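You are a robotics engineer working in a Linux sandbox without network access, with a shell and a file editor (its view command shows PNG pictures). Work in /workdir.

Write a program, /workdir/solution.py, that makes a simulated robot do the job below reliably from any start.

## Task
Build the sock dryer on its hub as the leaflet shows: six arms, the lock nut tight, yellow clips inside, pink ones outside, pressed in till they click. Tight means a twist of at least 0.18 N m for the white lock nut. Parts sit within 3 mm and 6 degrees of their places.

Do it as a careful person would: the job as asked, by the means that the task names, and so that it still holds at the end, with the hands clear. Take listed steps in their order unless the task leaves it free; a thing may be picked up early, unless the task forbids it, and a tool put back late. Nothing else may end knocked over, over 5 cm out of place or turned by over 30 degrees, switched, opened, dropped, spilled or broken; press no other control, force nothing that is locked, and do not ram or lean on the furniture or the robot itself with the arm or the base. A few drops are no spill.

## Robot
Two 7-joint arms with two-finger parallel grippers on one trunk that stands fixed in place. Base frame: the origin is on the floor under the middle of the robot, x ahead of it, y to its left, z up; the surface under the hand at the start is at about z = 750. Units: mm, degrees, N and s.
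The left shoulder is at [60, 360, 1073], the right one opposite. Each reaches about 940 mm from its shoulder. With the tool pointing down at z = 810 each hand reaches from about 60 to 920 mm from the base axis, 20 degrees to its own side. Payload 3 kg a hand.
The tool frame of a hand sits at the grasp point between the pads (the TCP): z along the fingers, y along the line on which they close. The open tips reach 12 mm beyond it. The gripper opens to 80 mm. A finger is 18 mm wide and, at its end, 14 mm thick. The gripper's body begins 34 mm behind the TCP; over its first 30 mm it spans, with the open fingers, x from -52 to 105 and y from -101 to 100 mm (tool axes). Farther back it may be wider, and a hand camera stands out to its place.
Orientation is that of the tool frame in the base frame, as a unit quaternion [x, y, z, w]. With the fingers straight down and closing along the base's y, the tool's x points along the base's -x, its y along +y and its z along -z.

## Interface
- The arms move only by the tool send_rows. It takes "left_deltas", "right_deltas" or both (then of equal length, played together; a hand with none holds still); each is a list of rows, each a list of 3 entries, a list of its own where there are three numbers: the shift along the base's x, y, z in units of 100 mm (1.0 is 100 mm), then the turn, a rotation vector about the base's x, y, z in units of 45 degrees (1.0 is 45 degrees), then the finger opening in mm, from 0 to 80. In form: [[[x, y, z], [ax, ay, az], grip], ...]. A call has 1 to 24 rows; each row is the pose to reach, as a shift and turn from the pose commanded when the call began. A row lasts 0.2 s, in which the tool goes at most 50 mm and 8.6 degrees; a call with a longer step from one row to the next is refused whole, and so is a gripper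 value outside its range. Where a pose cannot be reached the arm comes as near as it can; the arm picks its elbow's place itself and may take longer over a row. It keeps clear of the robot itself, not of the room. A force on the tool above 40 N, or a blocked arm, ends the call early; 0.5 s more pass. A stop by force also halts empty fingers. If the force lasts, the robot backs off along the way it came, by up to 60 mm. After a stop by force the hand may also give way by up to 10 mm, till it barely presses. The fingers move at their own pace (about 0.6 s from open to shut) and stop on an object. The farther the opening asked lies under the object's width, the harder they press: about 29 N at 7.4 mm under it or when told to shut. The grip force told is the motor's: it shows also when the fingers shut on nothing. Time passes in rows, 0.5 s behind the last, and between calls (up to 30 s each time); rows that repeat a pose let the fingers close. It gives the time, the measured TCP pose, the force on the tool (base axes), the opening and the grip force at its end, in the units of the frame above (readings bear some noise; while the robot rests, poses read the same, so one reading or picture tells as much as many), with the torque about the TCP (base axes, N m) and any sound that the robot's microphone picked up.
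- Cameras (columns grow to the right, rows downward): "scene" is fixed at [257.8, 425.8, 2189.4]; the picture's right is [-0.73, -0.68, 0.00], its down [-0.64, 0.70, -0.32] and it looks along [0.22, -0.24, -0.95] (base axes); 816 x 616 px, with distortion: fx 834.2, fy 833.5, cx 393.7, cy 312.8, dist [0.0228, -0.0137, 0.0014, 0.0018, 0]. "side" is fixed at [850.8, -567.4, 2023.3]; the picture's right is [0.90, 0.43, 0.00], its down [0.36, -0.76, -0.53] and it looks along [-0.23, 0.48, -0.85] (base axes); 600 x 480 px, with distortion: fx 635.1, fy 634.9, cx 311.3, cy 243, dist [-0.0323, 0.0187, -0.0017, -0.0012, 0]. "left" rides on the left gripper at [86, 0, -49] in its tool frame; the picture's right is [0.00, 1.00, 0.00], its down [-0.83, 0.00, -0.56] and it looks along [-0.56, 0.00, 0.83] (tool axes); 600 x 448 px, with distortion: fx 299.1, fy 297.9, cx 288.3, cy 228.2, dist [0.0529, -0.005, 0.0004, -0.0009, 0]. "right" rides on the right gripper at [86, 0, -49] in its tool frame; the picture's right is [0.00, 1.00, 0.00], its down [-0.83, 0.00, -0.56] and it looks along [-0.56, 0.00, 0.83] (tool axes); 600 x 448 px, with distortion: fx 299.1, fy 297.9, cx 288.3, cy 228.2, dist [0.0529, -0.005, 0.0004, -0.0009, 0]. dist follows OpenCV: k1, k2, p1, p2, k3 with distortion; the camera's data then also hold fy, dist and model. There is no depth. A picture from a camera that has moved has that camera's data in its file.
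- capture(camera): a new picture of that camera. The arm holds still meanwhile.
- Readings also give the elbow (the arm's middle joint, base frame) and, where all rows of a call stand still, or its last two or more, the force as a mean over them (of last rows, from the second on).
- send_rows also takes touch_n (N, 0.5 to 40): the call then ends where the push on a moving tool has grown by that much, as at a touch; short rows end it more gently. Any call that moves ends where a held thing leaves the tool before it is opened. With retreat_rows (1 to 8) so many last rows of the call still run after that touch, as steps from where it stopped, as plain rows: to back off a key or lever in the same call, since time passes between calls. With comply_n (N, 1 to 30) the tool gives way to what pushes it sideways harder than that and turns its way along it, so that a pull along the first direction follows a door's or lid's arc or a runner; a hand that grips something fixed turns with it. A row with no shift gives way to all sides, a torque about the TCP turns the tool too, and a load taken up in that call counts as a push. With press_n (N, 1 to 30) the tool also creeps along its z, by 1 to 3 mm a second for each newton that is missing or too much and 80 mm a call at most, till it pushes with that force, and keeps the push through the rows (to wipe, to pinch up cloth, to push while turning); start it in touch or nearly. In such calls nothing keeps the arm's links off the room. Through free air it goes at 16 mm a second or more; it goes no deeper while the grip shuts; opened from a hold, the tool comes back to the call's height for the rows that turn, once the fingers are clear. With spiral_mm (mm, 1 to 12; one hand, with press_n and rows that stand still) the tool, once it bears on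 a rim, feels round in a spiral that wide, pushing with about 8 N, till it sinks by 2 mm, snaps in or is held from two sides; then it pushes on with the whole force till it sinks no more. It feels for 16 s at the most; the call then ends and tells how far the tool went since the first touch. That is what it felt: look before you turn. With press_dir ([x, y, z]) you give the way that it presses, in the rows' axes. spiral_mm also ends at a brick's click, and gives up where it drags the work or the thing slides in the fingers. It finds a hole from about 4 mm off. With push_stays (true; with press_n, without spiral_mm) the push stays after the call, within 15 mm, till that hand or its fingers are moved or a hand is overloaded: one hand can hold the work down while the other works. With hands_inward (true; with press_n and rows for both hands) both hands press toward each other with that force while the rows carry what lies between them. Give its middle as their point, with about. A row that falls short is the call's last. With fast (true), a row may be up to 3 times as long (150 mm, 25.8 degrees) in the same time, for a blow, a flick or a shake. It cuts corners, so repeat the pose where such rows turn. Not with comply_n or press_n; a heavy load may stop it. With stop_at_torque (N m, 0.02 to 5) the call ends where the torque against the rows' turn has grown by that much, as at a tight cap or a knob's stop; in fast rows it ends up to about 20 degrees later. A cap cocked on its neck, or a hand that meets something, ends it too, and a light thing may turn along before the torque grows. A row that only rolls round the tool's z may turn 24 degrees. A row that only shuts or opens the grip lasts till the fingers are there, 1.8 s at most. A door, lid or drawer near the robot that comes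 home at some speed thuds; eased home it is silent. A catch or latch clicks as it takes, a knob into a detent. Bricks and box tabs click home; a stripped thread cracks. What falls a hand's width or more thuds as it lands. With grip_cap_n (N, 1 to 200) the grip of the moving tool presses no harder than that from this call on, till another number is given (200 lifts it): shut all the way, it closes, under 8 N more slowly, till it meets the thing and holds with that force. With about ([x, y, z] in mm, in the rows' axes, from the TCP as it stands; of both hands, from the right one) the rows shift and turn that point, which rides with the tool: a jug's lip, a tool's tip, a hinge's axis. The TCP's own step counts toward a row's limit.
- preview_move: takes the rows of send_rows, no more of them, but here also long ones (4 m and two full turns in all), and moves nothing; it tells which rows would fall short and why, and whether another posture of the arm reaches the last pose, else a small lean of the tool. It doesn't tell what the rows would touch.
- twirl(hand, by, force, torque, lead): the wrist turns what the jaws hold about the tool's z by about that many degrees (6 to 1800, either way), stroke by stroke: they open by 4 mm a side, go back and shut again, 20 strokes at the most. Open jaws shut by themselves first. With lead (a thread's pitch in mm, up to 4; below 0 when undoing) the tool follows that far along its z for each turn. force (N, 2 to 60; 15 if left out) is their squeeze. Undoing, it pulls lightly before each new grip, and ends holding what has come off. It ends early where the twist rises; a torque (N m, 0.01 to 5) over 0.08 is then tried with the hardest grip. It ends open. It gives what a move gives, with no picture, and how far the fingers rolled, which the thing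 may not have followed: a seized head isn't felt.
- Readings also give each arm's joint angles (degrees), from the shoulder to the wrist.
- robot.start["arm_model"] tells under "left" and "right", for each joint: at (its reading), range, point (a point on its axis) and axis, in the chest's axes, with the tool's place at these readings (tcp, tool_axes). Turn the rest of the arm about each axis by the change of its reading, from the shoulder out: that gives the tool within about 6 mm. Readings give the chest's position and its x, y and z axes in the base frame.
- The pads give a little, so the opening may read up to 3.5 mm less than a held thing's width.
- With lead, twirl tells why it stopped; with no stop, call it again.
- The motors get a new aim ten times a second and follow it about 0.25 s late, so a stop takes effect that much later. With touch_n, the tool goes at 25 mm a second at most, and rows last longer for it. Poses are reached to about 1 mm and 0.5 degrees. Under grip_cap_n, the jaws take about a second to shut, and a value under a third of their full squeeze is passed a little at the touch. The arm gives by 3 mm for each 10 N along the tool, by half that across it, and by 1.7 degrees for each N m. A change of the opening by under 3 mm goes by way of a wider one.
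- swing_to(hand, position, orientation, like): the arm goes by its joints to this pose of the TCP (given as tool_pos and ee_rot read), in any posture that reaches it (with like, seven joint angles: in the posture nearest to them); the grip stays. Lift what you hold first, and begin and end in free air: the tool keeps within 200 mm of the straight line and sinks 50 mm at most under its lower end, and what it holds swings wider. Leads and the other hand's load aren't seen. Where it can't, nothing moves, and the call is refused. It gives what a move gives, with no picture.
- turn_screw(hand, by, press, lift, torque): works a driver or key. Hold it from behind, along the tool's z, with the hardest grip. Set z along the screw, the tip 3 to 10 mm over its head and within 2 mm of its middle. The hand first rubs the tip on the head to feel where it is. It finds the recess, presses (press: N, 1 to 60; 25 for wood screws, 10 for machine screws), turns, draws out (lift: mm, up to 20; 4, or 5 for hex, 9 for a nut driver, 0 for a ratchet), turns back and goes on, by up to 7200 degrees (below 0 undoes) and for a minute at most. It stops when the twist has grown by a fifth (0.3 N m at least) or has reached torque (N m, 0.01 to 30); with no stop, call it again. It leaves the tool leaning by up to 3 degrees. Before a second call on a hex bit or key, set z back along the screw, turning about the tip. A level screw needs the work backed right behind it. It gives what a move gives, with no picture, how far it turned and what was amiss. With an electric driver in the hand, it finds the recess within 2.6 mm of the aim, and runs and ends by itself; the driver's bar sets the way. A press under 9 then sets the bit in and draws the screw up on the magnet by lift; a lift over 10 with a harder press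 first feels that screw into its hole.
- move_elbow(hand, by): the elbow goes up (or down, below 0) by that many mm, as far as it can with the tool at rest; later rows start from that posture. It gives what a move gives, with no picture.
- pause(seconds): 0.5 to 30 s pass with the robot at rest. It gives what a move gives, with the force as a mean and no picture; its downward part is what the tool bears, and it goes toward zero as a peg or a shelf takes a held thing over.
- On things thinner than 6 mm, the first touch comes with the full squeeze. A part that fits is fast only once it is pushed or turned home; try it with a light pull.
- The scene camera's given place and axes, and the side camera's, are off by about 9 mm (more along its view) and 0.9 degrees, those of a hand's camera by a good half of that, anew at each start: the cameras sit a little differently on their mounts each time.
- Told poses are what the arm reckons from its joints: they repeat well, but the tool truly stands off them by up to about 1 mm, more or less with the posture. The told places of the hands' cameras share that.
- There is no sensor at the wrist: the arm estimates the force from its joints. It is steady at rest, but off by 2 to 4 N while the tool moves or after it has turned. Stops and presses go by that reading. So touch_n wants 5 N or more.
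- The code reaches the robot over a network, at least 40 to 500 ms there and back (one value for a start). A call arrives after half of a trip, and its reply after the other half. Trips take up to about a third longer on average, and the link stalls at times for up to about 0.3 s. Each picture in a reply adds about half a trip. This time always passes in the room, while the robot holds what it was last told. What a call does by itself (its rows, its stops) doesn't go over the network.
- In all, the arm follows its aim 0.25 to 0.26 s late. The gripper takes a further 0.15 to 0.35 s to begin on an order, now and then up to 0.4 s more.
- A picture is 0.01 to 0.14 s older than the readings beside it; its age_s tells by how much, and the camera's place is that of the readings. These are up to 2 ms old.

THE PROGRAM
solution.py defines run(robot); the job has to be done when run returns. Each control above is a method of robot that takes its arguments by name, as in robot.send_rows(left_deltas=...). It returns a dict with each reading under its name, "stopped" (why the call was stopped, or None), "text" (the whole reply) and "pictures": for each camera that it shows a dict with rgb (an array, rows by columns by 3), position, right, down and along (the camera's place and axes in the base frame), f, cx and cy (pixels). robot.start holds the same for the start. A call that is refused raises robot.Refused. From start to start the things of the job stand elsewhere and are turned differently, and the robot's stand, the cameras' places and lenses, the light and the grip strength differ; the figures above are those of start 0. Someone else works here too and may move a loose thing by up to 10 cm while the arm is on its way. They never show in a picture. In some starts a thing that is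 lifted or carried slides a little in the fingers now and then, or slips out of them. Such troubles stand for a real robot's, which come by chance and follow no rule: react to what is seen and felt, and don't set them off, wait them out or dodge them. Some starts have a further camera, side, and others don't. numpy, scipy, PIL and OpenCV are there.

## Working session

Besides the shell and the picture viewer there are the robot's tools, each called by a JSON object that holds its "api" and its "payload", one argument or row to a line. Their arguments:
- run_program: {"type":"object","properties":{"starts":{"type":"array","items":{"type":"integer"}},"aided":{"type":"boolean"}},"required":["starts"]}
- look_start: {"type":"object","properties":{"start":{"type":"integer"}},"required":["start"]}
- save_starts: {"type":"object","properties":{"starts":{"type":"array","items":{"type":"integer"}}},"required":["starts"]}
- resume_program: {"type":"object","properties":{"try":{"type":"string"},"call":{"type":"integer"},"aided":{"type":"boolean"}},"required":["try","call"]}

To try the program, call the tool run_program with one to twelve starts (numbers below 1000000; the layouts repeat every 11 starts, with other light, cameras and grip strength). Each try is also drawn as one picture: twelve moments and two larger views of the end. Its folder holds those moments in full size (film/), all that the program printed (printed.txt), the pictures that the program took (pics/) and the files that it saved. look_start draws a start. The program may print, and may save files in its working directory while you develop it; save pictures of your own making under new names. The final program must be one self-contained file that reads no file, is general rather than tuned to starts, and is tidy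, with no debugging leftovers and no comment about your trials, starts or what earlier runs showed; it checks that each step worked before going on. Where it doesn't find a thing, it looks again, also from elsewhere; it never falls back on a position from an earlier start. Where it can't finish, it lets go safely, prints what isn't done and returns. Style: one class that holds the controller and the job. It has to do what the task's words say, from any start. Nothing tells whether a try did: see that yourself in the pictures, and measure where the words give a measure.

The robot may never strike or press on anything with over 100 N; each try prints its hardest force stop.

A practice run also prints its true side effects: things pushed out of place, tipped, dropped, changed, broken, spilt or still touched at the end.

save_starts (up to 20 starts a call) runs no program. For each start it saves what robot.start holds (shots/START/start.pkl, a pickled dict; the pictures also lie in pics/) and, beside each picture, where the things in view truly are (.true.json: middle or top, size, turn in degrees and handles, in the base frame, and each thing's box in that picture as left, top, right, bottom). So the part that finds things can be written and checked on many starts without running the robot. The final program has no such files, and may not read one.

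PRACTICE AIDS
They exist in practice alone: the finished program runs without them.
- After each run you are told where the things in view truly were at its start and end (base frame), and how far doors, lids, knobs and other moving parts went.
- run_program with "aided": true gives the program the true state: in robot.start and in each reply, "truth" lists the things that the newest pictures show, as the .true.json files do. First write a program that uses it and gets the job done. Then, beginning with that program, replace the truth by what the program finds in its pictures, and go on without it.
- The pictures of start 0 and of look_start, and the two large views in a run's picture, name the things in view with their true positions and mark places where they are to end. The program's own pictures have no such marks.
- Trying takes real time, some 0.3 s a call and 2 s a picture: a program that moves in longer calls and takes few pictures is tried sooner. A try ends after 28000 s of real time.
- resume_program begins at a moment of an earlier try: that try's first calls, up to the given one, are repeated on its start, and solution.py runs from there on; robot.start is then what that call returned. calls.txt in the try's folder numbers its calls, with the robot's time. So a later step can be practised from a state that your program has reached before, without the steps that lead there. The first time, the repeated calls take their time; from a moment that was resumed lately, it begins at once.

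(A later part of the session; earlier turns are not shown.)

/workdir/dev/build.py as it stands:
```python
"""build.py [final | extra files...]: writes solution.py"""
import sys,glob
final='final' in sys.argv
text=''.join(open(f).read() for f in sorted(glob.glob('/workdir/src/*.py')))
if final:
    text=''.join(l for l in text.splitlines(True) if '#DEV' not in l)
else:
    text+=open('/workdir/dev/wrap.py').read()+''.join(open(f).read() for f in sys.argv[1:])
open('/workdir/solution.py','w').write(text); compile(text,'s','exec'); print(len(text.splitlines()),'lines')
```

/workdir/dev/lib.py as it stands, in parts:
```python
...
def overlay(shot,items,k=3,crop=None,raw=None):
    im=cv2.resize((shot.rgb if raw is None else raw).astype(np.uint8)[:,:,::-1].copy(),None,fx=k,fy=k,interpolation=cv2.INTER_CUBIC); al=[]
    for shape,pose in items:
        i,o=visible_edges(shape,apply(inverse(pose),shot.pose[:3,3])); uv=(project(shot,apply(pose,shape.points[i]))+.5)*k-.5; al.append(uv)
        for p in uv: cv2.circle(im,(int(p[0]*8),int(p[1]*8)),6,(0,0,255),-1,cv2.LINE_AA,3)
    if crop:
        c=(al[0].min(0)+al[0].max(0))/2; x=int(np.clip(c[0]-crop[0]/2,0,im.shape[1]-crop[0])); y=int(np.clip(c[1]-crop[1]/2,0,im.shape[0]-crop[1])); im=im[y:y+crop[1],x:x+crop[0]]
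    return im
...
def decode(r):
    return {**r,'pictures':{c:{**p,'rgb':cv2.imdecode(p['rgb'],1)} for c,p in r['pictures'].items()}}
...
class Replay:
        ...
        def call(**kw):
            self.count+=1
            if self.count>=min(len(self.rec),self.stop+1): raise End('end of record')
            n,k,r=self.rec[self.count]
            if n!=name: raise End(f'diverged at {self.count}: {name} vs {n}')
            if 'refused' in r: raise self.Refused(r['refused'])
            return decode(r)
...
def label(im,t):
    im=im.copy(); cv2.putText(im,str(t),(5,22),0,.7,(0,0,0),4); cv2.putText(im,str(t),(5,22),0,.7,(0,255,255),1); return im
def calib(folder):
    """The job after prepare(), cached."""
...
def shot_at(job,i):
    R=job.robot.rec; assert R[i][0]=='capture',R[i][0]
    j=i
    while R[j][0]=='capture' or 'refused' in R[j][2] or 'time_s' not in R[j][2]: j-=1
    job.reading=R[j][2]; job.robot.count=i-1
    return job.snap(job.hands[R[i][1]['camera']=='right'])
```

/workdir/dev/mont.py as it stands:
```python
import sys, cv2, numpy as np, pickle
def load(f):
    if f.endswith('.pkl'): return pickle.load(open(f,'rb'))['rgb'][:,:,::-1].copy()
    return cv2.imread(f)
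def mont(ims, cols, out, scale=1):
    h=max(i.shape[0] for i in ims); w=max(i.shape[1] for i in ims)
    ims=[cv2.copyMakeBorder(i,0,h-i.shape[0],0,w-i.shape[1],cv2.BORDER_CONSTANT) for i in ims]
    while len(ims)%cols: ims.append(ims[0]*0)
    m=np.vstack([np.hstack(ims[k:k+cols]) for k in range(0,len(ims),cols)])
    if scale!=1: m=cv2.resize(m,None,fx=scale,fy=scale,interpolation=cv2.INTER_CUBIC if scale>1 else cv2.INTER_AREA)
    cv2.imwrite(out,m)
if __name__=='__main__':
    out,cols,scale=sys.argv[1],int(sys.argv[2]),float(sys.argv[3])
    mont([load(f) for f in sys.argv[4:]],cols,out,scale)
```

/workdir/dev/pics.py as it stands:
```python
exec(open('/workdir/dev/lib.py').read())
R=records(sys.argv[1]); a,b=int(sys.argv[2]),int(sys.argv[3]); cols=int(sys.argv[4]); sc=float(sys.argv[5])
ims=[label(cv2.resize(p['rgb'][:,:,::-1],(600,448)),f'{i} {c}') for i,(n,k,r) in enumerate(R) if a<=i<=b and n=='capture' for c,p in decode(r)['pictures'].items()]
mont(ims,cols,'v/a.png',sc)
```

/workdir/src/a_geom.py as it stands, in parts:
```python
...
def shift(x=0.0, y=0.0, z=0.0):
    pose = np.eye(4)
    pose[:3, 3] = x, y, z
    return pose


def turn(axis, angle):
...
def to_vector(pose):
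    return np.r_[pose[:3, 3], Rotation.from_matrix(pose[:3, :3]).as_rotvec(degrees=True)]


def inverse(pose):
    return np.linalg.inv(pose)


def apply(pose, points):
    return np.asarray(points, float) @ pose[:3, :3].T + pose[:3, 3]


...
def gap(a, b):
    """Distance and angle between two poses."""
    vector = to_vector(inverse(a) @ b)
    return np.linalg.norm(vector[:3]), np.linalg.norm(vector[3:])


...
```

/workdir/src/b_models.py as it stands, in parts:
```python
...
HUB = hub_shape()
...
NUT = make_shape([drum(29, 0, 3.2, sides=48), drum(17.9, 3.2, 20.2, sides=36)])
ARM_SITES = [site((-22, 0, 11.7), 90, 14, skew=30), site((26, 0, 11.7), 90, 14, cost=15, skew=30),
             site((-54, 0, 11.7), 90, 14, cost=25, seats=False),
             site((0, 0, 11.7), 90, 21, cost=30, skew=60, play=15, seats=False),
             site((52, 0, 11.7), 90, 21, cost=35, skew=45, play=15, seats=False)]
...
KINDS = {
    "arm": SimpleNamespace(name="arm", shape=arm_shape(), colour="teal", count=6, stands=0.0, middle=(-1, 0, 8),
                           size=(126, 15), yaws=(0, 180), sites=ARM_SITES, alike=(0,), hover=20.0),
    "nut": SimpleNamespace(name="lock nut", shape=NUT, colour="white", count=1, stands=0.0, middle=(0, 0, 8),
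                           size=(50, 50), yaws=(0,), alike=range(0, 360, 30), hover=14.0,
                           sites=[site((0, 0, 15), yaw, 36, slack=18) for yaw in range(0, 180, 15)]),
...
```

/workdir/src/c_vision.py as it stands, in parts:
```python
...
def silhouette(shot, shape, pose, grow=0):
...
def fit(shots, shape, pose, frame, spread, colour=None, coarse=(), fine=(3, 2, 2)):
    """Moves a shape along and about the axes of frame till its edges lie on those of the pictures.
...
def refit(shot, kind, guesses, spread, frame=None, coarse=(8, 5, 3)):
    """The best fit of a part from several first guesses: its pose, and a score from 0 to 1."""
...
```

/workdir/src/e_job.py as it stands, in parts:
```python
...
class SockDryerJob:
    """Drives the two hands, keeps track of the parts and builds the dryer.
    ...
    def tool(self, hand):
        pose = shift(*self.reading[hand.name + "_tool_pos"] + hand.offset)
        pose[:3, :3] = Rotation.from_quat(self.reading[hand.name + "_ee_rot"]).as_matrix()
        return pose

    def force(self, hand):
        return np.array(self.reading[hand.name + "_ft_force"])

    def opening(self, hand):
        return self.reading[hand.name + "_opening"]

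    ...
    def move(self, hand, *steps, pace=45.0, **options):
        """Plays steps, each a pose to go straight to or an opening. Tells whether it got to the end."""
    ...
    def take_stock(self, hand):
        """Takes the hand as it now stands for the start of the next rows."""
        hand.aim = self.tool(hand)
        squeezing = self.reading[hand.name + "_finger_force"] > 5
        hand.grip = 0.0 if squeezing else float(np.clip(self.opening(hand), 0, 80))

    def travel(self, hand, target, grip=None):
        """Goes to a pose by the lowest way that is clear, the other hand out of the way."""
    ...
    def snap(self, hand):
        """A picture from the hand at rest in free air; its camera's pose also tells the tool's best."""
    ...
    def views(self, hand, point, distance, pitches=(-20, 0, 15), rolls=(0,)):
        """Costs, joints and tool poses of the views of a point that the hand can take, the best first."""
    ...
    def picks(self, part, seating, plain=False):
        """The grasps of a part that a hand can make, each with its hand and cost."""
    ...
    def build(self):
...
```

View /workdir/v/a.png

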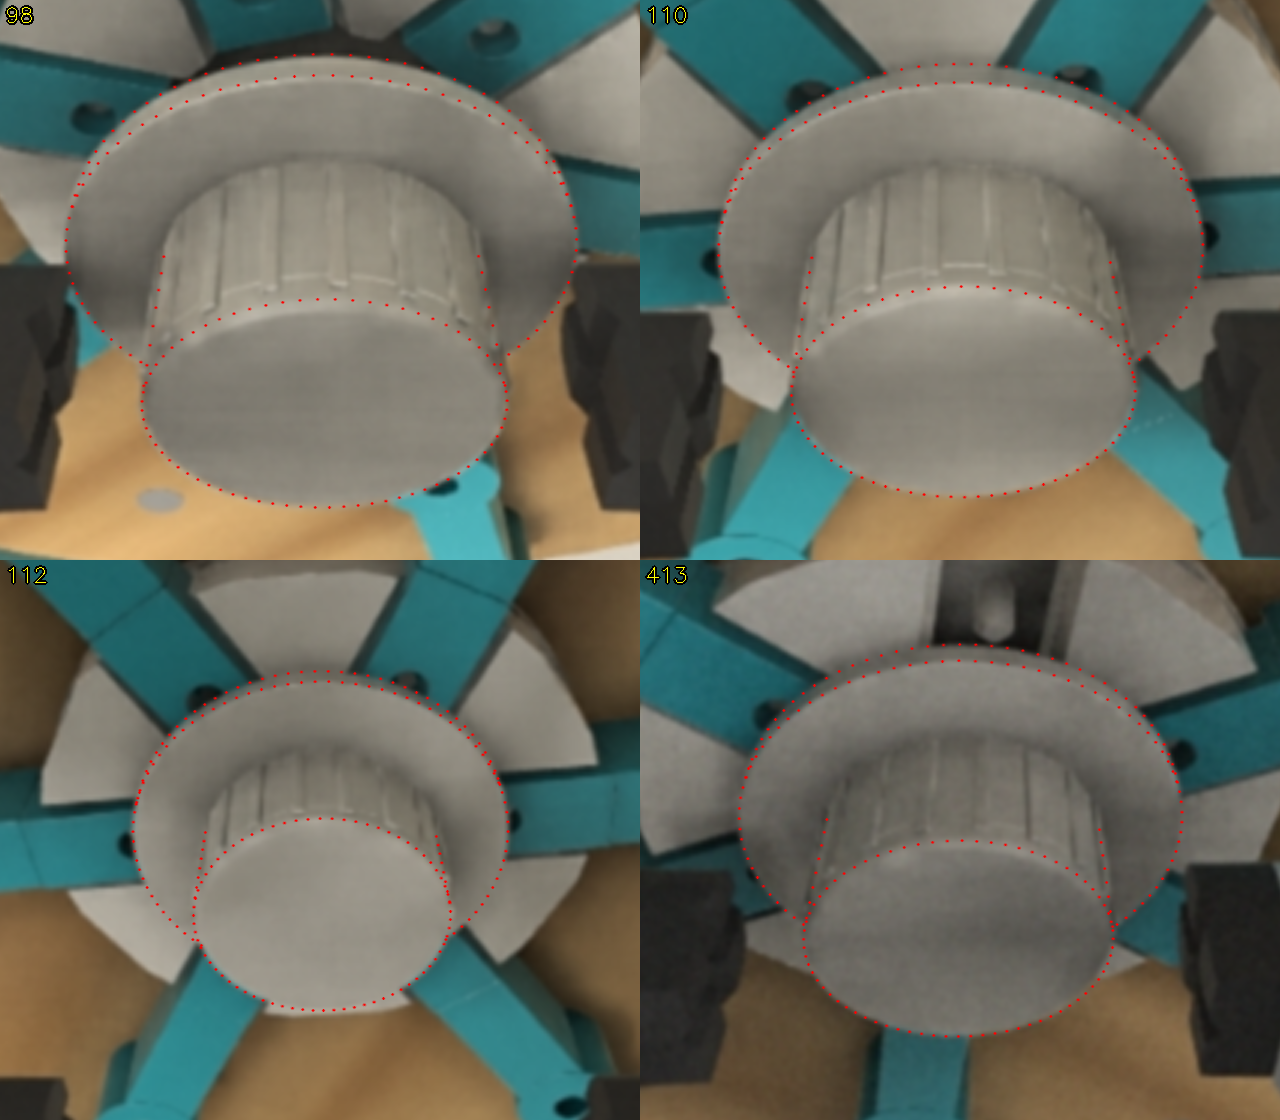

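```bash
cd /workdir && grep -v "found\|\] look\|elbow\|  now\|meet the other\|not get through" runs/008_start6/printed.txt | sed 's/the force on the tool changed.*got |/TOUCH/; s/stopped in row//g; s/the commanded pose is now the measured one//' | cut -c1-200 | sed -n '/PLAN lock/,$p' | head -130; python3 dev/pics.py runs/008_start6 545 566 4 0.8
```

```text
[386 803s] PLAN lock nut right [ 742. -159.] -> [450. -50.] REST site (0, 0, 15) lean 12 skew 0 cost 26 107
[388 809s]   hover [-0.38 -0.08  0.08 -0.   -0.    0.  ] d 144.81 known True
[389 814s]   grip 35.0 31.7 [0.  0.1 0. ] [ 0.26 -0.09  0.19  0.04 -0.3  -0.01]
[392 819s]   load [-1.24 -0.02  0.54  0.05  0.13 -0.01] score 0.65
[393 822s]   insert [-0.11  0.94 -0.21] F [ 0.8 -3.6  2.2] 
[394 824s] PLAN lock nut right [450. -50.] -> [570. -50.] seat site (0, 0, 15) lean 0 skew 0 cost 21 21
[396 828s]   hover [-1.75 -0.31  0.    0.    0.   -0.  ] d 141.63 known True
[397 833s]   grip 35.3 31.5 [-1.2 -0.4  1. ] [-0.46  0.44  0.44  0.09 -0.21 -0.04]
[400 836s]   load [-0.33 -0.24  0.36  0.12 -0.29  0.  ] score 0.74
[400 836s]   goal [ 0.37 -0.43  0.09] score 0.76
    [401] send_rows:  12 (right hand): TOUCH  12 (right hand): the force on the tool changed by as much as was asked; the commanded pose now lies on the row's line, as far along as the tool got
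[401 840s]   insert [ 0.25  0.28 -1.6 ] F [ 1.2  2.3 -0.6] 
    [402] twirl: None | fingers rolled: 360.0 | strokes: 4
[402 870s]   twirl [570.32 -50.42 874.86] 54.5 [ 0.4  0.9 -0.1] [-0.04, -0.04, 0.0] [  8.7  26.1  23.1 116.3 -14.9  41.   -4.1]
    [404] twirl: None | fingers rolled: 360.0 | strokes: 4
[404 903s]   twirl [570.72 -49.82 873.06] 54.5 [-0.2  0.8  0.6] [-0.14, -0.11, 0.05] [ 37.   24.6  -5.8 116.2   3.8  40.4 -16.1]
    [406] twirl: None | fingers rolled: 360.0 | strokes: 4
[406 936s]   twirl [570.52 -49.92 871.86] 54.5 [ 0.2  1.2 -1.2] [-0.3, -0.21, -0.03] [ 37.5  24.9  -6.4 116.    4.3  40.6 -16.3]
    [408] twirl: None | fingers rolled: 360.0 | strokes: 4
[408 968s]   twirl [571.12 -49.82 870.96] 54.5 [ 0.3 -0.2 -0.8] [0.0, -0.14, -0.07] [ 36.4  24.8  -5.3 116.3   4.1  39.7 -16.3]
    [410] twirl: None | fingers rolled: 360.0 | strokes: 4
[410 1001s]   twirl [570.82 -50.02 870.16] 54.5 [-0.6 -0.1 -0.1] [0.03, -0.11, 0.13] [ 36.9  24.9  -5.9 116.3   4.8  39.8 -16.5]
    [412] twirl: the twist at the wrist rose to the torque asked for | fingers rolled: 333.0 | strokes: 5 | stopped: the twist at the wrist rose to the torque asked for
[412 1042s]   twirl [570.72 -50.32 869.26] 54.5 [ 0.8  1.3 -0.7] [-0.05, -0.2, 0.08] [ 36.9  25.1  -5.9 116.1   5.4  40.1 -13. ]
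[415 1044s]   confirm [-0.  0.  0.] score 0.0
Trouble: a lock nut does not sit in its place.
[423 1057s]    again pink clip [ 652. -356.  766.   -0.   -0.   -6.] score 0.5 view 1.0 d 304 moved [ 1.61 16.39]
[510 1235s]    again pink clip [ 638. -315.  766.    0.   -0.    1.] score 0.52 view 1.0 d 497 moved [1.93 3.17]
[512 1238s] PLAN yellow clip right [ 445. -408.] -> [644.  -8.] seat site (0, 0, 38) lean 12 skew 0 cost 19 19
[514 1244s]   hover [ 0.  0. -0.  0.  0.  0.] d inf known True
[515 1248s]   grip 11.9 32.0 [-0.3  0.  -0.2] [ 0.1  -0.96 -0.08  0.15  0.05 -0.03]
[518 1254s]   load [-0.21  0.05  0.01 -0.07  0.15  0.03] score 0.76
[518 1254s]   goal [0.75 1.74 0.06] score 0.29
    [519] send_rows:  9 (right hand): TOUCH  9 (right hand): the force on the tool changed by as much as was asked; the commanded pose now lies on the row's line, as far along as the tool got
[519 1256s]   insert [-0.1  -0.28  9.39] F [0.2 1.3 2. ] 
    [520] send_rows:  2 (right hand): it sank and bears again, or is held from two sides;  | the right tool went since the first touch: [-0.5, 2.5, -8.9] | heard: snap |  2 (right hand): it sank and b
[520 1261s]   insert [-0.9   2.22  0.39] F [-0.3  1.8  2.5] snap
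[522 1263s]   confirm [0.36 2.34 0.37] score 0.75
[522 1263s] PLAN yellow clip right [ 453. -364.] -> [ 571. -135.] seat site (0, 0, 38) lean 12 skew 0 cost 19 20
[524 1269s]   hover [ 0.04  0.14  0.01 -0.08 -0.    0.36] d 151.38 known True
[525 1273s]   grip 11.9 32.1 [ 1.5 -0.1 -0.4] [ 0.75 -0.3  -0.51 -0.06  0.25  0.29]
[528 1279s]   load [-0.95 -0.21  0.96  0.01 -0.23 -0.01] score 0.78
[528 1279s]   goal [-0.73  1.83  1.35] score 0.61
    [529] send_rows: None | heard: snap
[529 1283s]   insert [-0.12  0.02  0.02] F [ 2.2 -1.  11.5] snap
[531 1285s]   confirm [-0.67  0.36 -0.46] score 0.85
[531 1285s] PLAN yellow clip right [ 462. -320.] -> [645. -92.] seat site (0, 0, 38) lean 0 skew 0 cost 12 13
[533 1291s]   hover [-0.03  0.22  0.    0.   -0.    0.19] d 144.84 known True
[534 1295s]   grip 11.9 32.0 [-0.6 -0.3  0.6] [0.16 0.14 0.44 0.05 0.22 0.13]
[537 1300s]   load [-0.49 -0.01  0.07  0.06 -0.11  0.06] score 0.76
[537 1300s]   goal [-0.24  0.59  1.34] score 0.89
    [538] send_rows: None | heard: snap
[538 1304s]   insert [ 0.13 -0.32  0.29] F [-3.  -0.6  5.6] snap
[540 1306s]   confirm [0.43 0.02 0.29] score 0.81
[540 1306s] PLAN yellow clip right [ 400. -399.] -> [570.  36.] seat site (0, 0, 38) lean 0 skew 0 cost 19 20
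[542 1310s]   hover [ 0.25  0.01  0.    0.   -0.    0.55] d 143.96 known True
[543 1314s]   grip 11.9 32.1 [0.4 0.  0.7] [ 0.79 -0.93 -0.36 -0.24 -0.22 -0.1 ]
[546 1321s]   load [-0.75 -0.15  0.45 -0.   -0.42  0.11] score 0.76
[546 1321s]   goal [-0.66  2.5   1.65] score 0.85
    [547] send_rows: None | heard: snap
[547 1324s]   insert [0.19 0.68 0.51] F [ 4.2 -2.2  8.4] snap
[549 1326s]   confirm [ 1.13 -0.43 -0.55] score 0.79
[549 1326s] PLAN pink clip right [ 684. -302.] -> [689.  18.] seat site (0, 0, 38) lean 12 skew 0 cost 19 19
[551 1332s]   hover [ 0.29  0.16 -0.06  0.04 -0.    0.17] d 138.73 known True
[552 1336s]   grip 11.9 31.8 [ 0.8 -1.  -0.6] [-0.49 -0.2   0.05  0.22 -0.06  0.33]
[555 1341s]   load [  4.41   0.1   -0.98   0.08 -15.14  -0.01] score 0.67
[555 1341s]   goal [-0.22 -0.39 -0.84] score 0.22
[557 1343s]   load [ 3.25  0.18 -1.52  0.18 -1.05  0.05] score 0.78
[557 1343s]   goal [-0.64  0.74 -1.65] score 0.28
[559 1345s]   load [ 0.4   0.07 -0.4   0.17 -0.14  0.04] score 0.82
[559 1345s]   goal [ 0.36  1.17 -0.98] score 0.3
    [560] send_rows:  9 (right hand): TOUCH  9 (right hand): the force on the tool changed by as much as was asked; the commanded pose now lies on the row's line, as far along as the tool got
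[560 1348s]   insert [ 0.46 -0.12 11.01] F [ 0.9 -1.5  1.6] 
    [561] send_rows: None | the right tool went since the first touch: [3.4, -0.1, -2.7]
[561 1366s]   insert [ 3.96 -0.22  7.91] F [-3.  -0.3  7.2] 
[564 1368s]   load [-1.18 -0.02  2.84 -0.1  15.84  0.11] score 0.74
[564 1368s]   goal [ 0.97  0.2  -0.08] score 0.91
Trouble: a pink clip did not go into its place.
wall 2019 cpu 88
```

View /workdir/v/a.png

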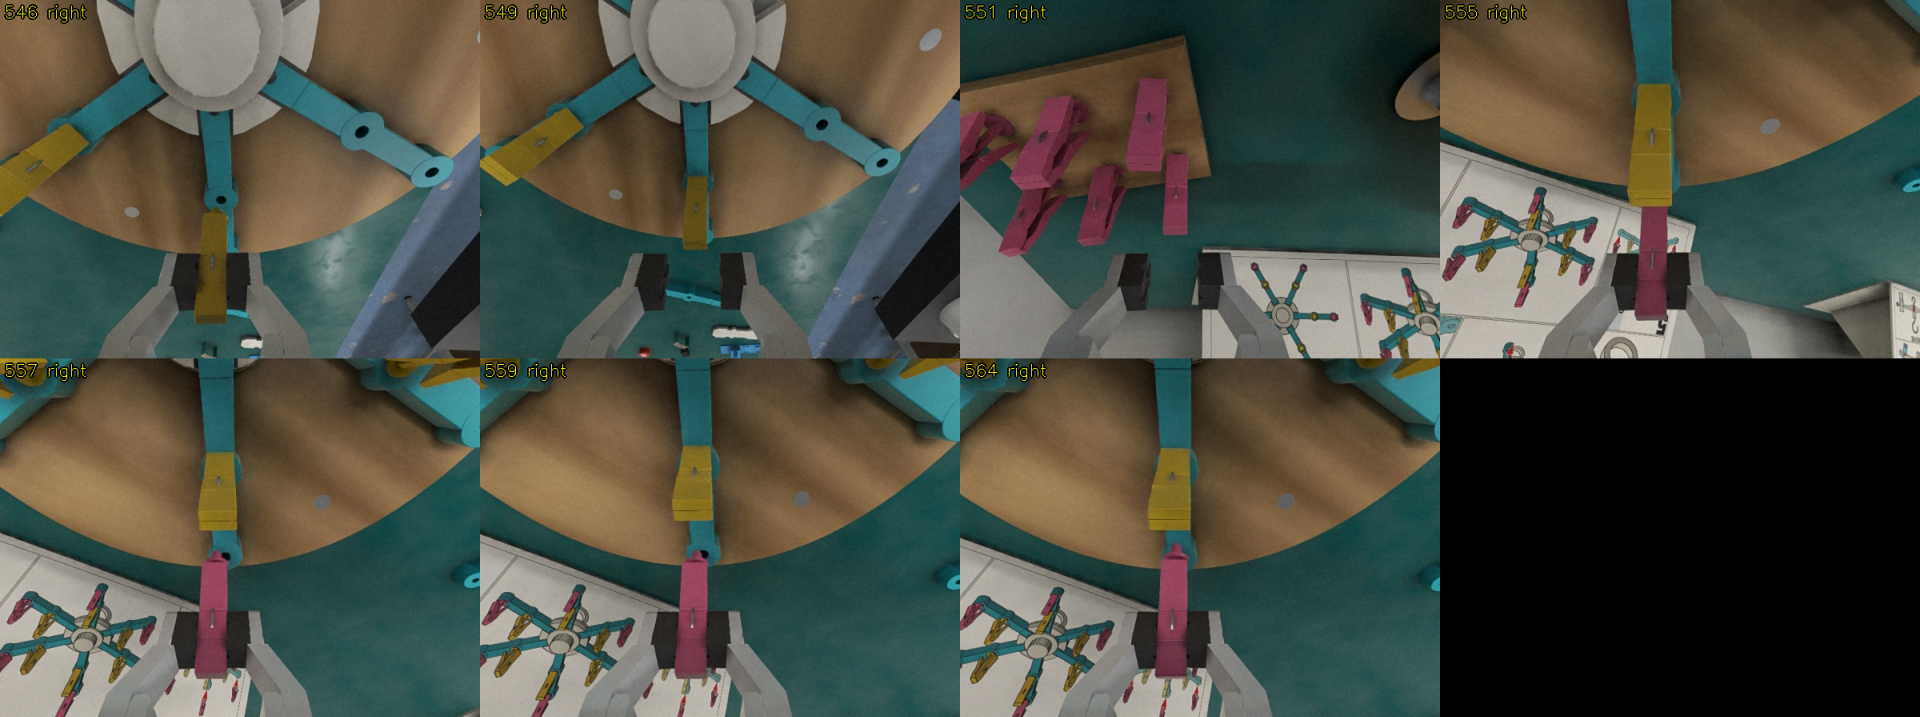

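```bash
cd /workdir && python3 - <<'E'
exec(open('/workdir/dev/lib.py').read())
ims=[]; A=KINDS['arm']
for folder,idx in (('runs/008_start1',(95,98,104,108,110,112,114,227,231,333,337)),('runs/008_start6',(400,411,413,415,518,522,528,531,546,549))):
    job=calib(folder)
    for i in idx:
        s=shot_at(job,i); arms=[]; out=[]
        N=job.jig@shift(z={95:45,98:27.6,104:21,400:45,411:17.8}.get(i,15.4))
        for a in range(0,360,60):
            s.hidden=s.fingers|silhouette(s,NUT,N,3)
            pin=job.jig@turn('z',a)@shift(29)
            p,sc=refit(s,A,[pin@turn('z',d)@shift(56) for d in(-2,0,2)],(.7,.7,.01,.01,.01,3),pin,coarse=(5,3))
            arms.append(p); v=to_vector(inverse(pin)@p@shift(-56)); out.append('%.1f,%.1f,%.1f'%(v[0],v[1],v[5]) if sc>.6 else '-')
        s.hidden=s.fingers|silhouette(s,NUT,N,3)
        for p in arms: s.hidden=s.hidden|silhouette(s,A.shape,p,1)
        h,a=max((fit([s],HUB,job.jig@turn('z',d),job.jig,(1,1,.01,.01,.01,3),fine=(3,2,2)) for d in (-2,0,2)),key=lambda b:b[1])
        print(i,'hub',to_vector(inverse(job.jig)@h)[[0,1,5]],round(a,2),out)
        if i in(108,110,112,415): ims.append(label(overlay(s,[(HUB,h)],3,(800,600)),i))
    print([ (t['name'],t['centre'],t['tilt']) for i in (555,557,564) for t in job.robot.rec[i][2].get('truth',[]) if 'pink' in t['name'] and t['centre'][2]>800])
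mont(ims,2,'v/a.png',1)
E
```

```text
95 hub [ 0.41  0.32 -0.49] 0.82 ['0.8,0.0,0.6', '-', '-', '-', '-', '-']
98 hub [ 0.3  -0.   -0.44] 0.84 ['0.4,-0.0,0.5', '-', '-', '-0.2,-0.4,-0.3', '-', '-']
104 hub [ 0.5  -0.27 -0.77] 0.86 ['1.1,-0.4,0.3', '-', '-', '-0.4,-0.1,0.2', '-', '-']
108 hub [ 0.14 -0.25 -0.87] 0.79 ['0.9,-0.6,0.4', '-', '-0.5,-0.4,0.6', '-0.2,-0.4,1.2', '-', '-']
110 hub [ 0.33 -0.34  1.03] 0.83 ['-0.1,0.3,3.3', '-', '-', '-', '-', '0.7,0.6,2.6']
112 hub [ 0.27 -0.17  1.12] 0.81 ['-', '-', '-', '-', '-', '-']
114 hub [ 0.34 -0.2  -0.09] 0.77 ['-', '-', '-0.6,0.1,3.0', '-', '0.1,1.0,3.2', '-']
227 hub [ 0.44 -0.29 -2.93] 0.65 ['-', '-', '-0.7,0.3,2.9', '-', '0.4,0.7,3.5', '-']
231 hub [ 0.07 -0.58 -0.08] 0.75 ['0.2,-0.6,2.1', '-', '-0.8,0.2,2.0', '-', '0.9,0.2,2.3', '-']
333 hub [ 0.  0. -2.] 0.0 ['-', '-', '-', '-', '-', '-']
337 hub [-0.33 -0.08  0.86] 0.66 ['-', '-', '-', '-', '-', '-']
[]
400 hub [ 0.25 -0.34  0.51] 0.81 ['-', '-0.2,-0.2,-0.0', '-0.3,0.5,-0.3', '-', '-', '0.0,-0.1,0.5']
411 hub [-0.52  0.15 -0.09] 0.88 ['-', '-', '-', '-', '-', '-']
413 hub [ 0.29 -0.08  1.23] 0.88 ['-', '0.3,0.1,2.3', '-', '-', '-', '-']
415 hub [ 0.38 -0.32  1.28] 0.87 ['-', '0.0,-0.0,2.2', '-0.1,0.4,2.2', '-', '-', '-']
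518 hub [0.54 0.16 1.12] 0.94 ['-', '-', '0.4,-0.0,2.4', '-', '-', '-']
522 hub [ 0.19 -0.09  1.1 ] 0.93 ['-', '-', '0.1,0.3,2.3', '-', '-', '-']
528 hub [-0.  0. -2.] 0.0 ['-', '-', '-', '-', '-', '-']
531 hub [ 0.16 -0.93  1.18] 0.71 ['-', '-', '0.1,0.7,2.1', '-', '-', '-']
546 hub [-0.   -0.34  1.03] 0.89 ['-', '-', '-', '-', '-', '-']
549 hub [-0.28  0.52  0.8 ] 0.93 ['-', '-', '-', '0.7,-0.2,1.7', '-', '-']
[('pink swivel clip', [688.0, 18.0, 883.0], 0), ('pink swivel clip', [689.0, 16.0, 883.0], 15), ('pink swivel clip', [690.0, 17.0, 877.0], 24)]
```

View /workdir/v/a.png

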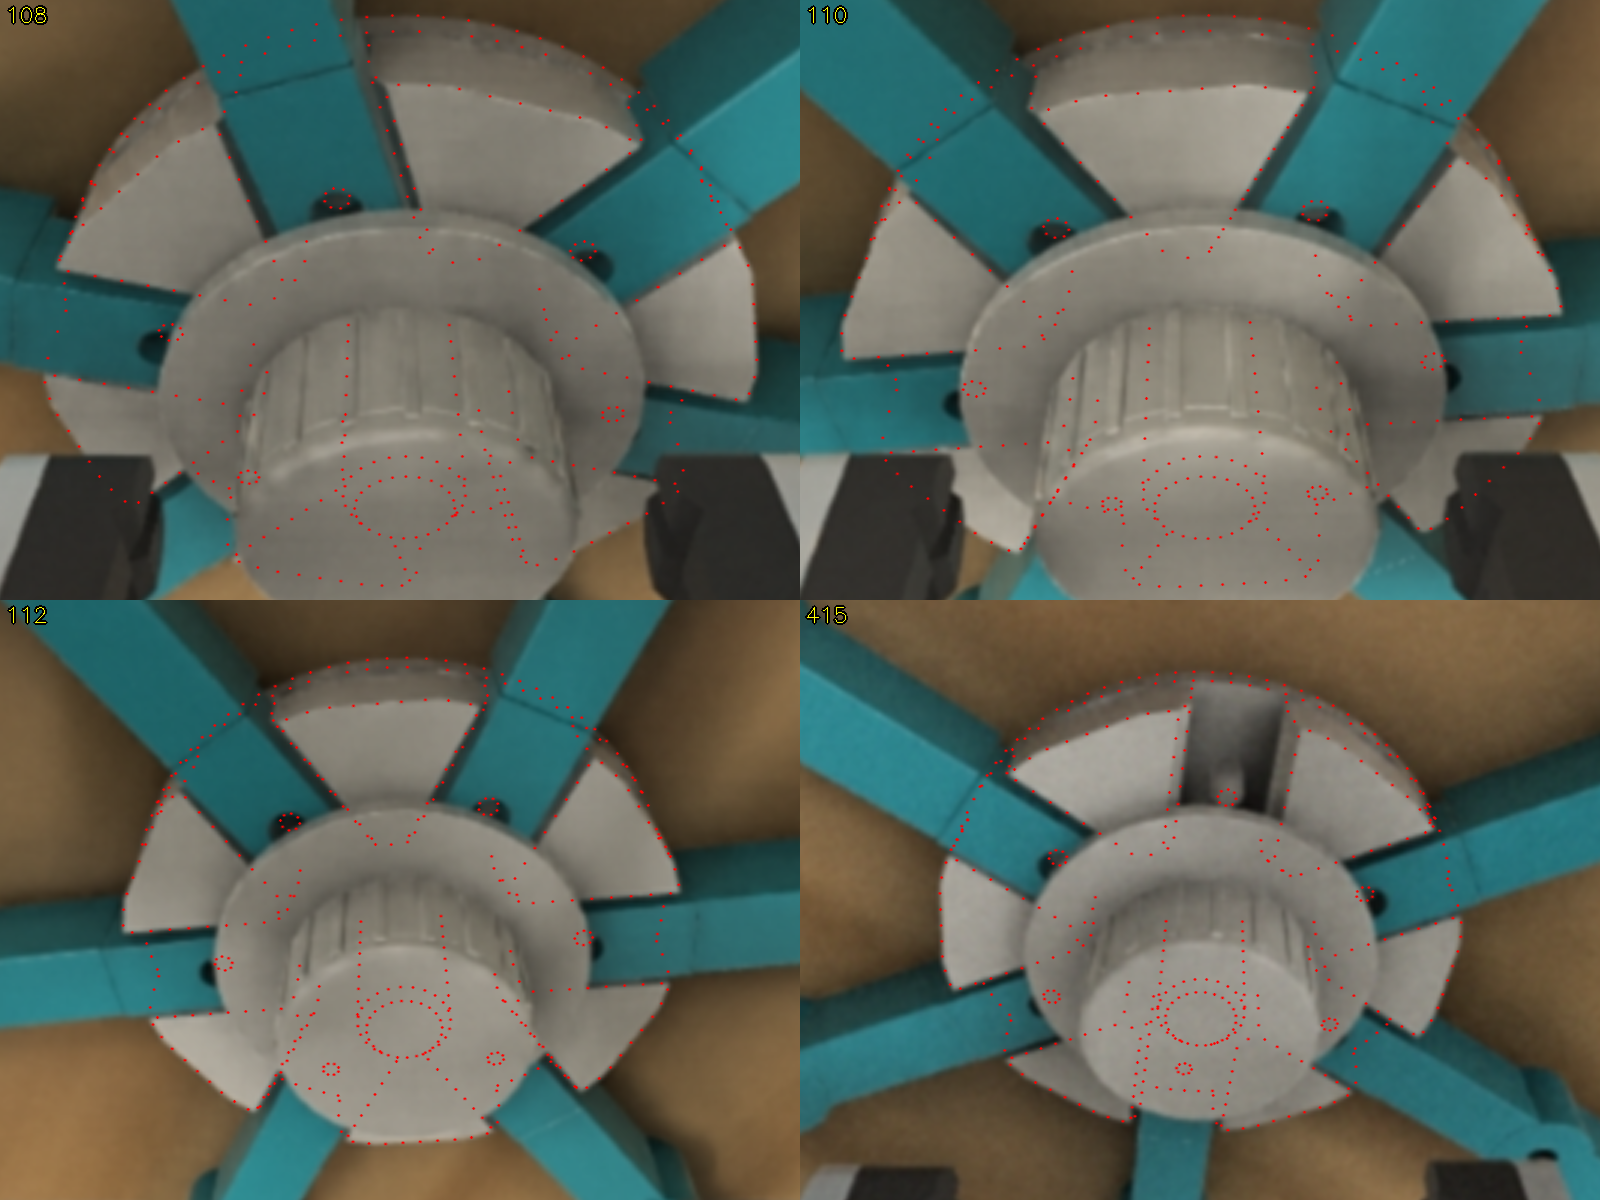

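```bash
cd /workdir && cat > dev/state.py <<'E'


import io as _io, pickle as _pickle, base64 as _b64, zlib as _zlib
def _shared():
    t = {"k" + n: k for n, k in KINDS.items()}
    t.update({"s%s%d" % (n, i): s for n, k in KINDS.items() for i, s in enumerate(k.sites)})
    return t
def _dump(job):
    ids = {id(v): k for k, v in _shared().items()}
    class P(_pickle.Pickler):
        def persistent_id(self, o): return ids.get(id(o))
    f = _io.BytesIO(); P(f).dump({k: v for k, v in vars(job).items() if k not in ("robot", "reading", "latest", "log")})
    return _b64.b64encode(_zlib.compress(f.getvalue())).decode()
def _load(text, robot):
    class U(_pickle.Unpickler):
        def persistent_load(self, k): return _shared()[k]
    job = SockDryerJob.__new__(SockDryerJob); vars(job).update(U(_io.BytesIO(_zlib.decompress(_b64.b64decode(text)))).load())
    job.robot, job.reading, job.latest = robot, robot.start, None
    return job
E
python3 - <<'E'
exec(open('/workdir/dev/lib.py').read()); exec(open('dev/state.py').read())
job=SockDryerJob(Replay('runs/008_start1',109)); job.log=lambda *a:None
try: job.build()
except End as e: print(e)
s=_dump(job); print(len(s)); open('dev/x_state.py','w').write('\n_STATE = "%s"\n'%s)
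E
cat > dev/x_nut.py <<'E'

def _measure(job, hand, tag):
    s = job.snap(hand); A = KINDS['arm']; N = job.jig @ shift(z=15.4); arms = []; out = []
    for a in range(0, 360, 60):
        s.hidden = s.fingers | silhouette(s, NUT, N, 3)
        pin = job.jig @ turn('z', a) @ shift(29)
        p, sc = refit(s, A, [pin @ turn('z', d) @ shift(56) for d in (-2, 0, 2)], (.5, .5, .01, .01, .01, 3), pin, coarse=())
        arms.append(p); v = to_vector(inverse(pin) @ p @ shift(-56)); out.append('%.1f,%.1f(%.2f)' % (v[1], v[5], sc))
    for p in arms: s.hidden = s.hidden | silhouette(s, A.shape, p, 1)
    h, a = max((fit([s], HUB, job.jig @ turn('z', d), job.jig, (1, 1, .01, .01, .01, 3), fine=(3, 2, 2)) for d in (-1, 1)), key=lambda b: b[1])
    job.log(tag, 'hub', to_vector(inverse(job.jig) @ h)[[0, 1, 5]], a, out)
    return h, arms
def _run(robot):
    job = _load(_STATE, robot); hand = job.hands[1]; job.take_stock(hand); nutpose = hand.aim
    job.move(hand, 56, shift(z=36) @ hand.aim, pace=18)
    top = job.views(hand, apply(job.jig, (0, 0, 15)), 260, (20, 30))[0][2]
    job.travel(hand, top, 80); h, arms = _measure(job, hand, 'top')
    parts = [p for p in job.parts if p.kind is KINDS['arm']]
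    for k in (0, 1, 2):
        part = min(parts, key=lambda p: gap(p.pose, arms[k])[0]); part.pose = arms[k]
        pick = min([p for p in job.picks(part, True) if p.hand is hand and p.grasp.site is ARM_SITES[1] and not p.grasp.skew], key=lambda p: p.cost)
        g = pick.grasp
        job.travel(hand, shift(*g.way) @ g.pose, g.opening); job.snap(hand)
        job.move(hand, g.pose, g.pose, 0, pace=10); f0 = job.force(hand)
        pin = job.jig @ turn('z', 60 * k) @ shift(29)
        for d in (-1, -2, -3, -4, -4.5)[:3 + k]:
            job.move(hand, *[pin @ turn('z', d) @ inverse(pin) @ g.pose] * 3)
            job.log('  push', d, (job.force(hand) - f0) @ pin[:3, :3], job.reading['right_wrist_torque'], to_vector(inverse(pin) @ job.tool(hand) @ inverse(g.pose) @ pin))
        job.move(hand, 28, shift(z=36) @ hand.aim, pace=18); _measure(job, hand, 'near')
        job.travel(hand, top, 80); h, arms = _measure(job, hand, 'top')
    pose = nutpose.copy(); pose[:3, 3] = apply(job.jig, (0, 0, 15.4 + 18))
    job.travel(hand, shift(z=36) @ pose, 54); job.snap(hand); job.move(hand, pose, pose, pace=10)
    job.call('twirl', hand='right', by=60, lead=2.5, torque=0.26); job.take_stock(hand); _measure(job, hand, 'retight')
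    job.move(hand, pose, pose); job.log('open', job.reading['right_wrist_torque'])
    job.move(hand, 0); job.log('shut', job.reading['right_wrist_torque'], job.opening(hand))
    for d in (1, 2, 3, 4, 5, 6, 8, 10, 13, 16, 20, 25, 30, 40, 50):
        job.move(hand, *[pose @ turn('z', d)] * 3)
        job.log('turn', d, to_vector(inverse(pose) @ job.tool(hand))[5], job.reading['right_wrist_torque'], job.force(hand), job.opening(hand), job.heard)
        if d in (1, 10, 20, 30, 50): robot.capture(camera='right')
    job.move(hand, 56); job.log('open', job.reading['right_wrist_torque'])
    job.move(hand, shift(z=36) @ hand.aim, pace=18); job.travel(hand, top, 80); _measure(job, hand, 'top')
E
python3 dev/build.py dev/state.py dev/x_state.py dev/x_nut.py; sed -n 105,112p runs/008_start1/calls.txt | cut -c1-150
```

```text
end of record
6940
1449 lines
105 352.8 s twirl
106 352.8 s capture
107 383.0 s twirl
108 383.1 s capture
109 396.6 s twirl
110 396.7 s capture
111 398.3 s send_rows
112 398.4 s capture
```

{"api": "resume_program", "payload": {
  "try": "008_start1",
  "call": 109,
  "aided": true
}}

```text
start 1: the program ran to its end; ended at 506 s after 68 calls; force stops 0; side effects: none; picture: runs/009_start1/film.png
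truly, at the start (base frame, mm): teal dryer arm middle [369.0, 258.0, 758.0], turned -160.0 degrees; teal dryer arm middle [422.0, 348.0, 758.0], turned 20.0 degrees; teal dryer arm middle [411.0, 448.0, 758.0], turned 150.0 degrees; teal dryer arm middle [515.0, 320.0, 758.0], turned 92.0 degrees; teal dryer arm middle [655.0, 272.0, 758.0], turned 9.0 degrees; teal dryer arm middle [643.0, 393.0, 758.0], turned 43.0 degrees; yellow swivel clip middle [373.0, -143.0, 788.0], turned 2.0 degrees; yellow swivel clip middle [387.0, -186.0, 788.0], turned 13.0 degrees; yellow swivel clip middle [400.0, -229.0, 788.0], turned 24.0 degrees; yellow swivel clip middle [417.0, -129.0, 788.0], turned 5.0 degrees; yellow swivel clip middle [431.0, -172.0, 788.0], turned 16.0 degrees; yellow swivel clip middle [444.0, -215.0, 788.0], turned 27.0 degrees; pink swivel clip middle [549.0, -216.0, 788.0], turned -3.0 degrees; pink swivel clip middle [558.0, -260.0, 788.0], turned 8.0 degrees; pink swivel clip middle [567.0, -304.0, 788.0], turned 19.0 degrees; pink swivel clip middle [594.0, -207.0, 788.0], turned 0.0 degrees
truly, at the end (base frame, mm): teal dryer arm middle [447.0, 8.0, 836.0], turned -149.0 degrees; teal dryer arm middle [593.0, 8.0, 836.0], turned -29.0 degrees; teal dryer arm middle [446.0, 92.0, 836.0], turned 151.0 degrees; teal dryer arm middle [521.0, 134.0, 836.0], turned 89.0 degrees; teal dryer arm middle [520.0, -34.0, 836.0], turned -89.0 degrees; teal dryer arm middle [593.0, 91.0, 836.0], turned 29.0 degrees; yellow swivel clip middle [373.0, -143.0, 788.0], turned 2.0 degrees; yellow swivel clip middle [387.0, -186.0, 788.0], turned 13.0 degrees; yellow swivel clip middle [400.0, -229.0, 788.0], turned 24.0 degrees; yellow swivel clip middle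 [417.0, -129.0, 788.0], turned 5.0 degrees; yellow swivel clip middle [431.0, -172.0, 788.0], turned 16.0 degrees; yellow swivel clip middle [444.0, -215.0, 788.0], turned 27.0 degrees; pink swivel clip middle [549.0, -216.0, 788.0], turned -3.0 degrees; pink swivel clip middle [558.0, -260.0, 788.0], turned 8.0 degrees; pink swivel clip middle [567.0, -304.0, 788.0], turned 19.0 degrees; pink swivel clip middle [594.0, -207.0, 788.0], turned 0.0 degrees
[-0.26 -0.41  0.35 -0.08 -0.08 -0.68]
[29 441s]   push -2 [ 0.  -0.4  0.5] [-0.3, -0.03, -0.02] [-0.19 -0.33  0.38 -0.08  0.08 -1.66]
[30 443s]   push -3 [-1.4 -0.7  0.2] [-0.18, 0.07, -0.02] [-0.42 -0.55  0.36 -0.16 -0.   -2.79]
[31 444s]   push -4 [ 2.9 -2.5  0.1] [-0.36, 0.14, 0.11] [-0.35 -0.28  0.55 -0.08 -0.08 -3.6 ]
[32 445s]   push -4.5 [1.6 0.5 0. ] [-0.39, -0.08, 0.04] [-0.41 -0.27  0.26 -0.16 -0.   -4.33]
[34 447s] near hub [-0.   -0.1  -1.25] 0.94 ['-0.0,-2.0(0.00)', '0.4,-2.3(0.24)', '-0.5,-2.0(0.19)', '-0.4,0.7(0.59)', '-0.0,-2.0(0.00)', '-0.0,-2.0(0.00)']
[36 451s] top hub [ 0.19  0.   -1.1 ] 0.83 ['-0.5,0.1(0.72)', '-0.5,-3.2(0.58)', '-0.4,-3.4(0.57)', '-0.6,0.9(0.55)', '-0.6,0.9(0.59)', '-0.4,0.2(0.61)']
    [40] twirl: the twist at the wrist rose to the torque asked for | fingers rolled: 2.0 | strokes: 2 | stopped: the twist at the wrist rose to the torque asked for
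[41 476s] retight hub [-0.12  0.34  1.09] 0.86 ['0.7,2.6(0.66)', '1.1,-1.2(0.34)', '0.7,-1.1(0.55)', '-0.1,3.2(0.35)', '-0.0,3.0(0.29)', '0.3,3.0(0.51)']
[42 478s] open [-0.49, -0.4, -0.04]
[43 479s] shut [-0.68, -0.34, -0.04] 34.8
[44 480s] turn 1 1.17 [-0.57, -0.58, -0.06] [-0.6  2.8  4.3] 34.8 
[46 482s] turn 2 2.16 [-0.83, -0.56, -0.02] [2.  4.  4.4] 34.8 
[47 483s] turn 3 2.51 [-0.74, -0.46, 0.25] [0.7 3.7 3.7] 34.8 
[48 484s] turn 4 3.24 [-0.71, -0.52, 0.35] [0.  3.5 3.3] 34.8 
[49 485s] turn 5 4.48 [-0.6, -0.4, 0.44] [0.6 2.5 3.7] 34.8 
[50 486s] turn 6 5.05 [-0.63, -0.38, 0.46] [0.8 3.  3.9] 34.8 
[51 488s] turn 8 7.12 [-0.67, -0.33, 0.54] [1.1 3.7 5. ] 34.8 
[52 489s] turn 10 9.09 [-0.51, -0.34, 0.59] [1.6 2.  3.8] 35.1 
[54 490s] turn 13 12.28 [-0.41, -0.29, 0.63] [2.  3.4 2.1] 35.1 
[55 491s] turn 16 15.21 [-0.62, -0.4, 0.55] [0.5 3.4 2. ] 35.1 
[56 492s] turn 20 19.28 [-0.6, -0.38, 0.48] [1.2 4.9 1.7] 35.5 
[58 494s] turn 25 24.88 [-0.81, -0.36, 0.27] [1.8 4.8 5.9] 35.1 
[59 495s] turn 30 29.66 [-0.58, -0.33, 0.26] [3.6 4.3 3. ] 35.1 
[61 496s] turn 40 39.25 [-0.92, -0.5, 0.51] [0.6 5.7 3.8] 35.1 
[62 498s] turn 50 49.59 [-0.7, -0.29, 0.39] [0.4 0.3 7.9] 35.5 
[64 500s] open [-0.8, -0.46, 0.05]
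[66 505s] elbow right [[37.0, 19.0, 0.0, 100.0, 19.0, 70.0, 58.0], [89.0, 37.0, -66.0, 97.0, 50.0, 85.0, 41.0]] [  66.67 -108.7    40.16]
[67 506s]   now [ 65.5  22.2 -33.4  99.4  31.   74.2  51.5] [0.17 0.24]
[68 506s] top hub [-0.54  0.19  0.02] 0.82 ['-0.2,0.6(0.71)', '0.5,-1.3(0.66)', '0.4,-1.0(0.60)', '-0.4,1.2(0.50)', '-0.9,0.8(0.57)', '-0.7,0.8(0.61)']
wall 192 cpu 7
```

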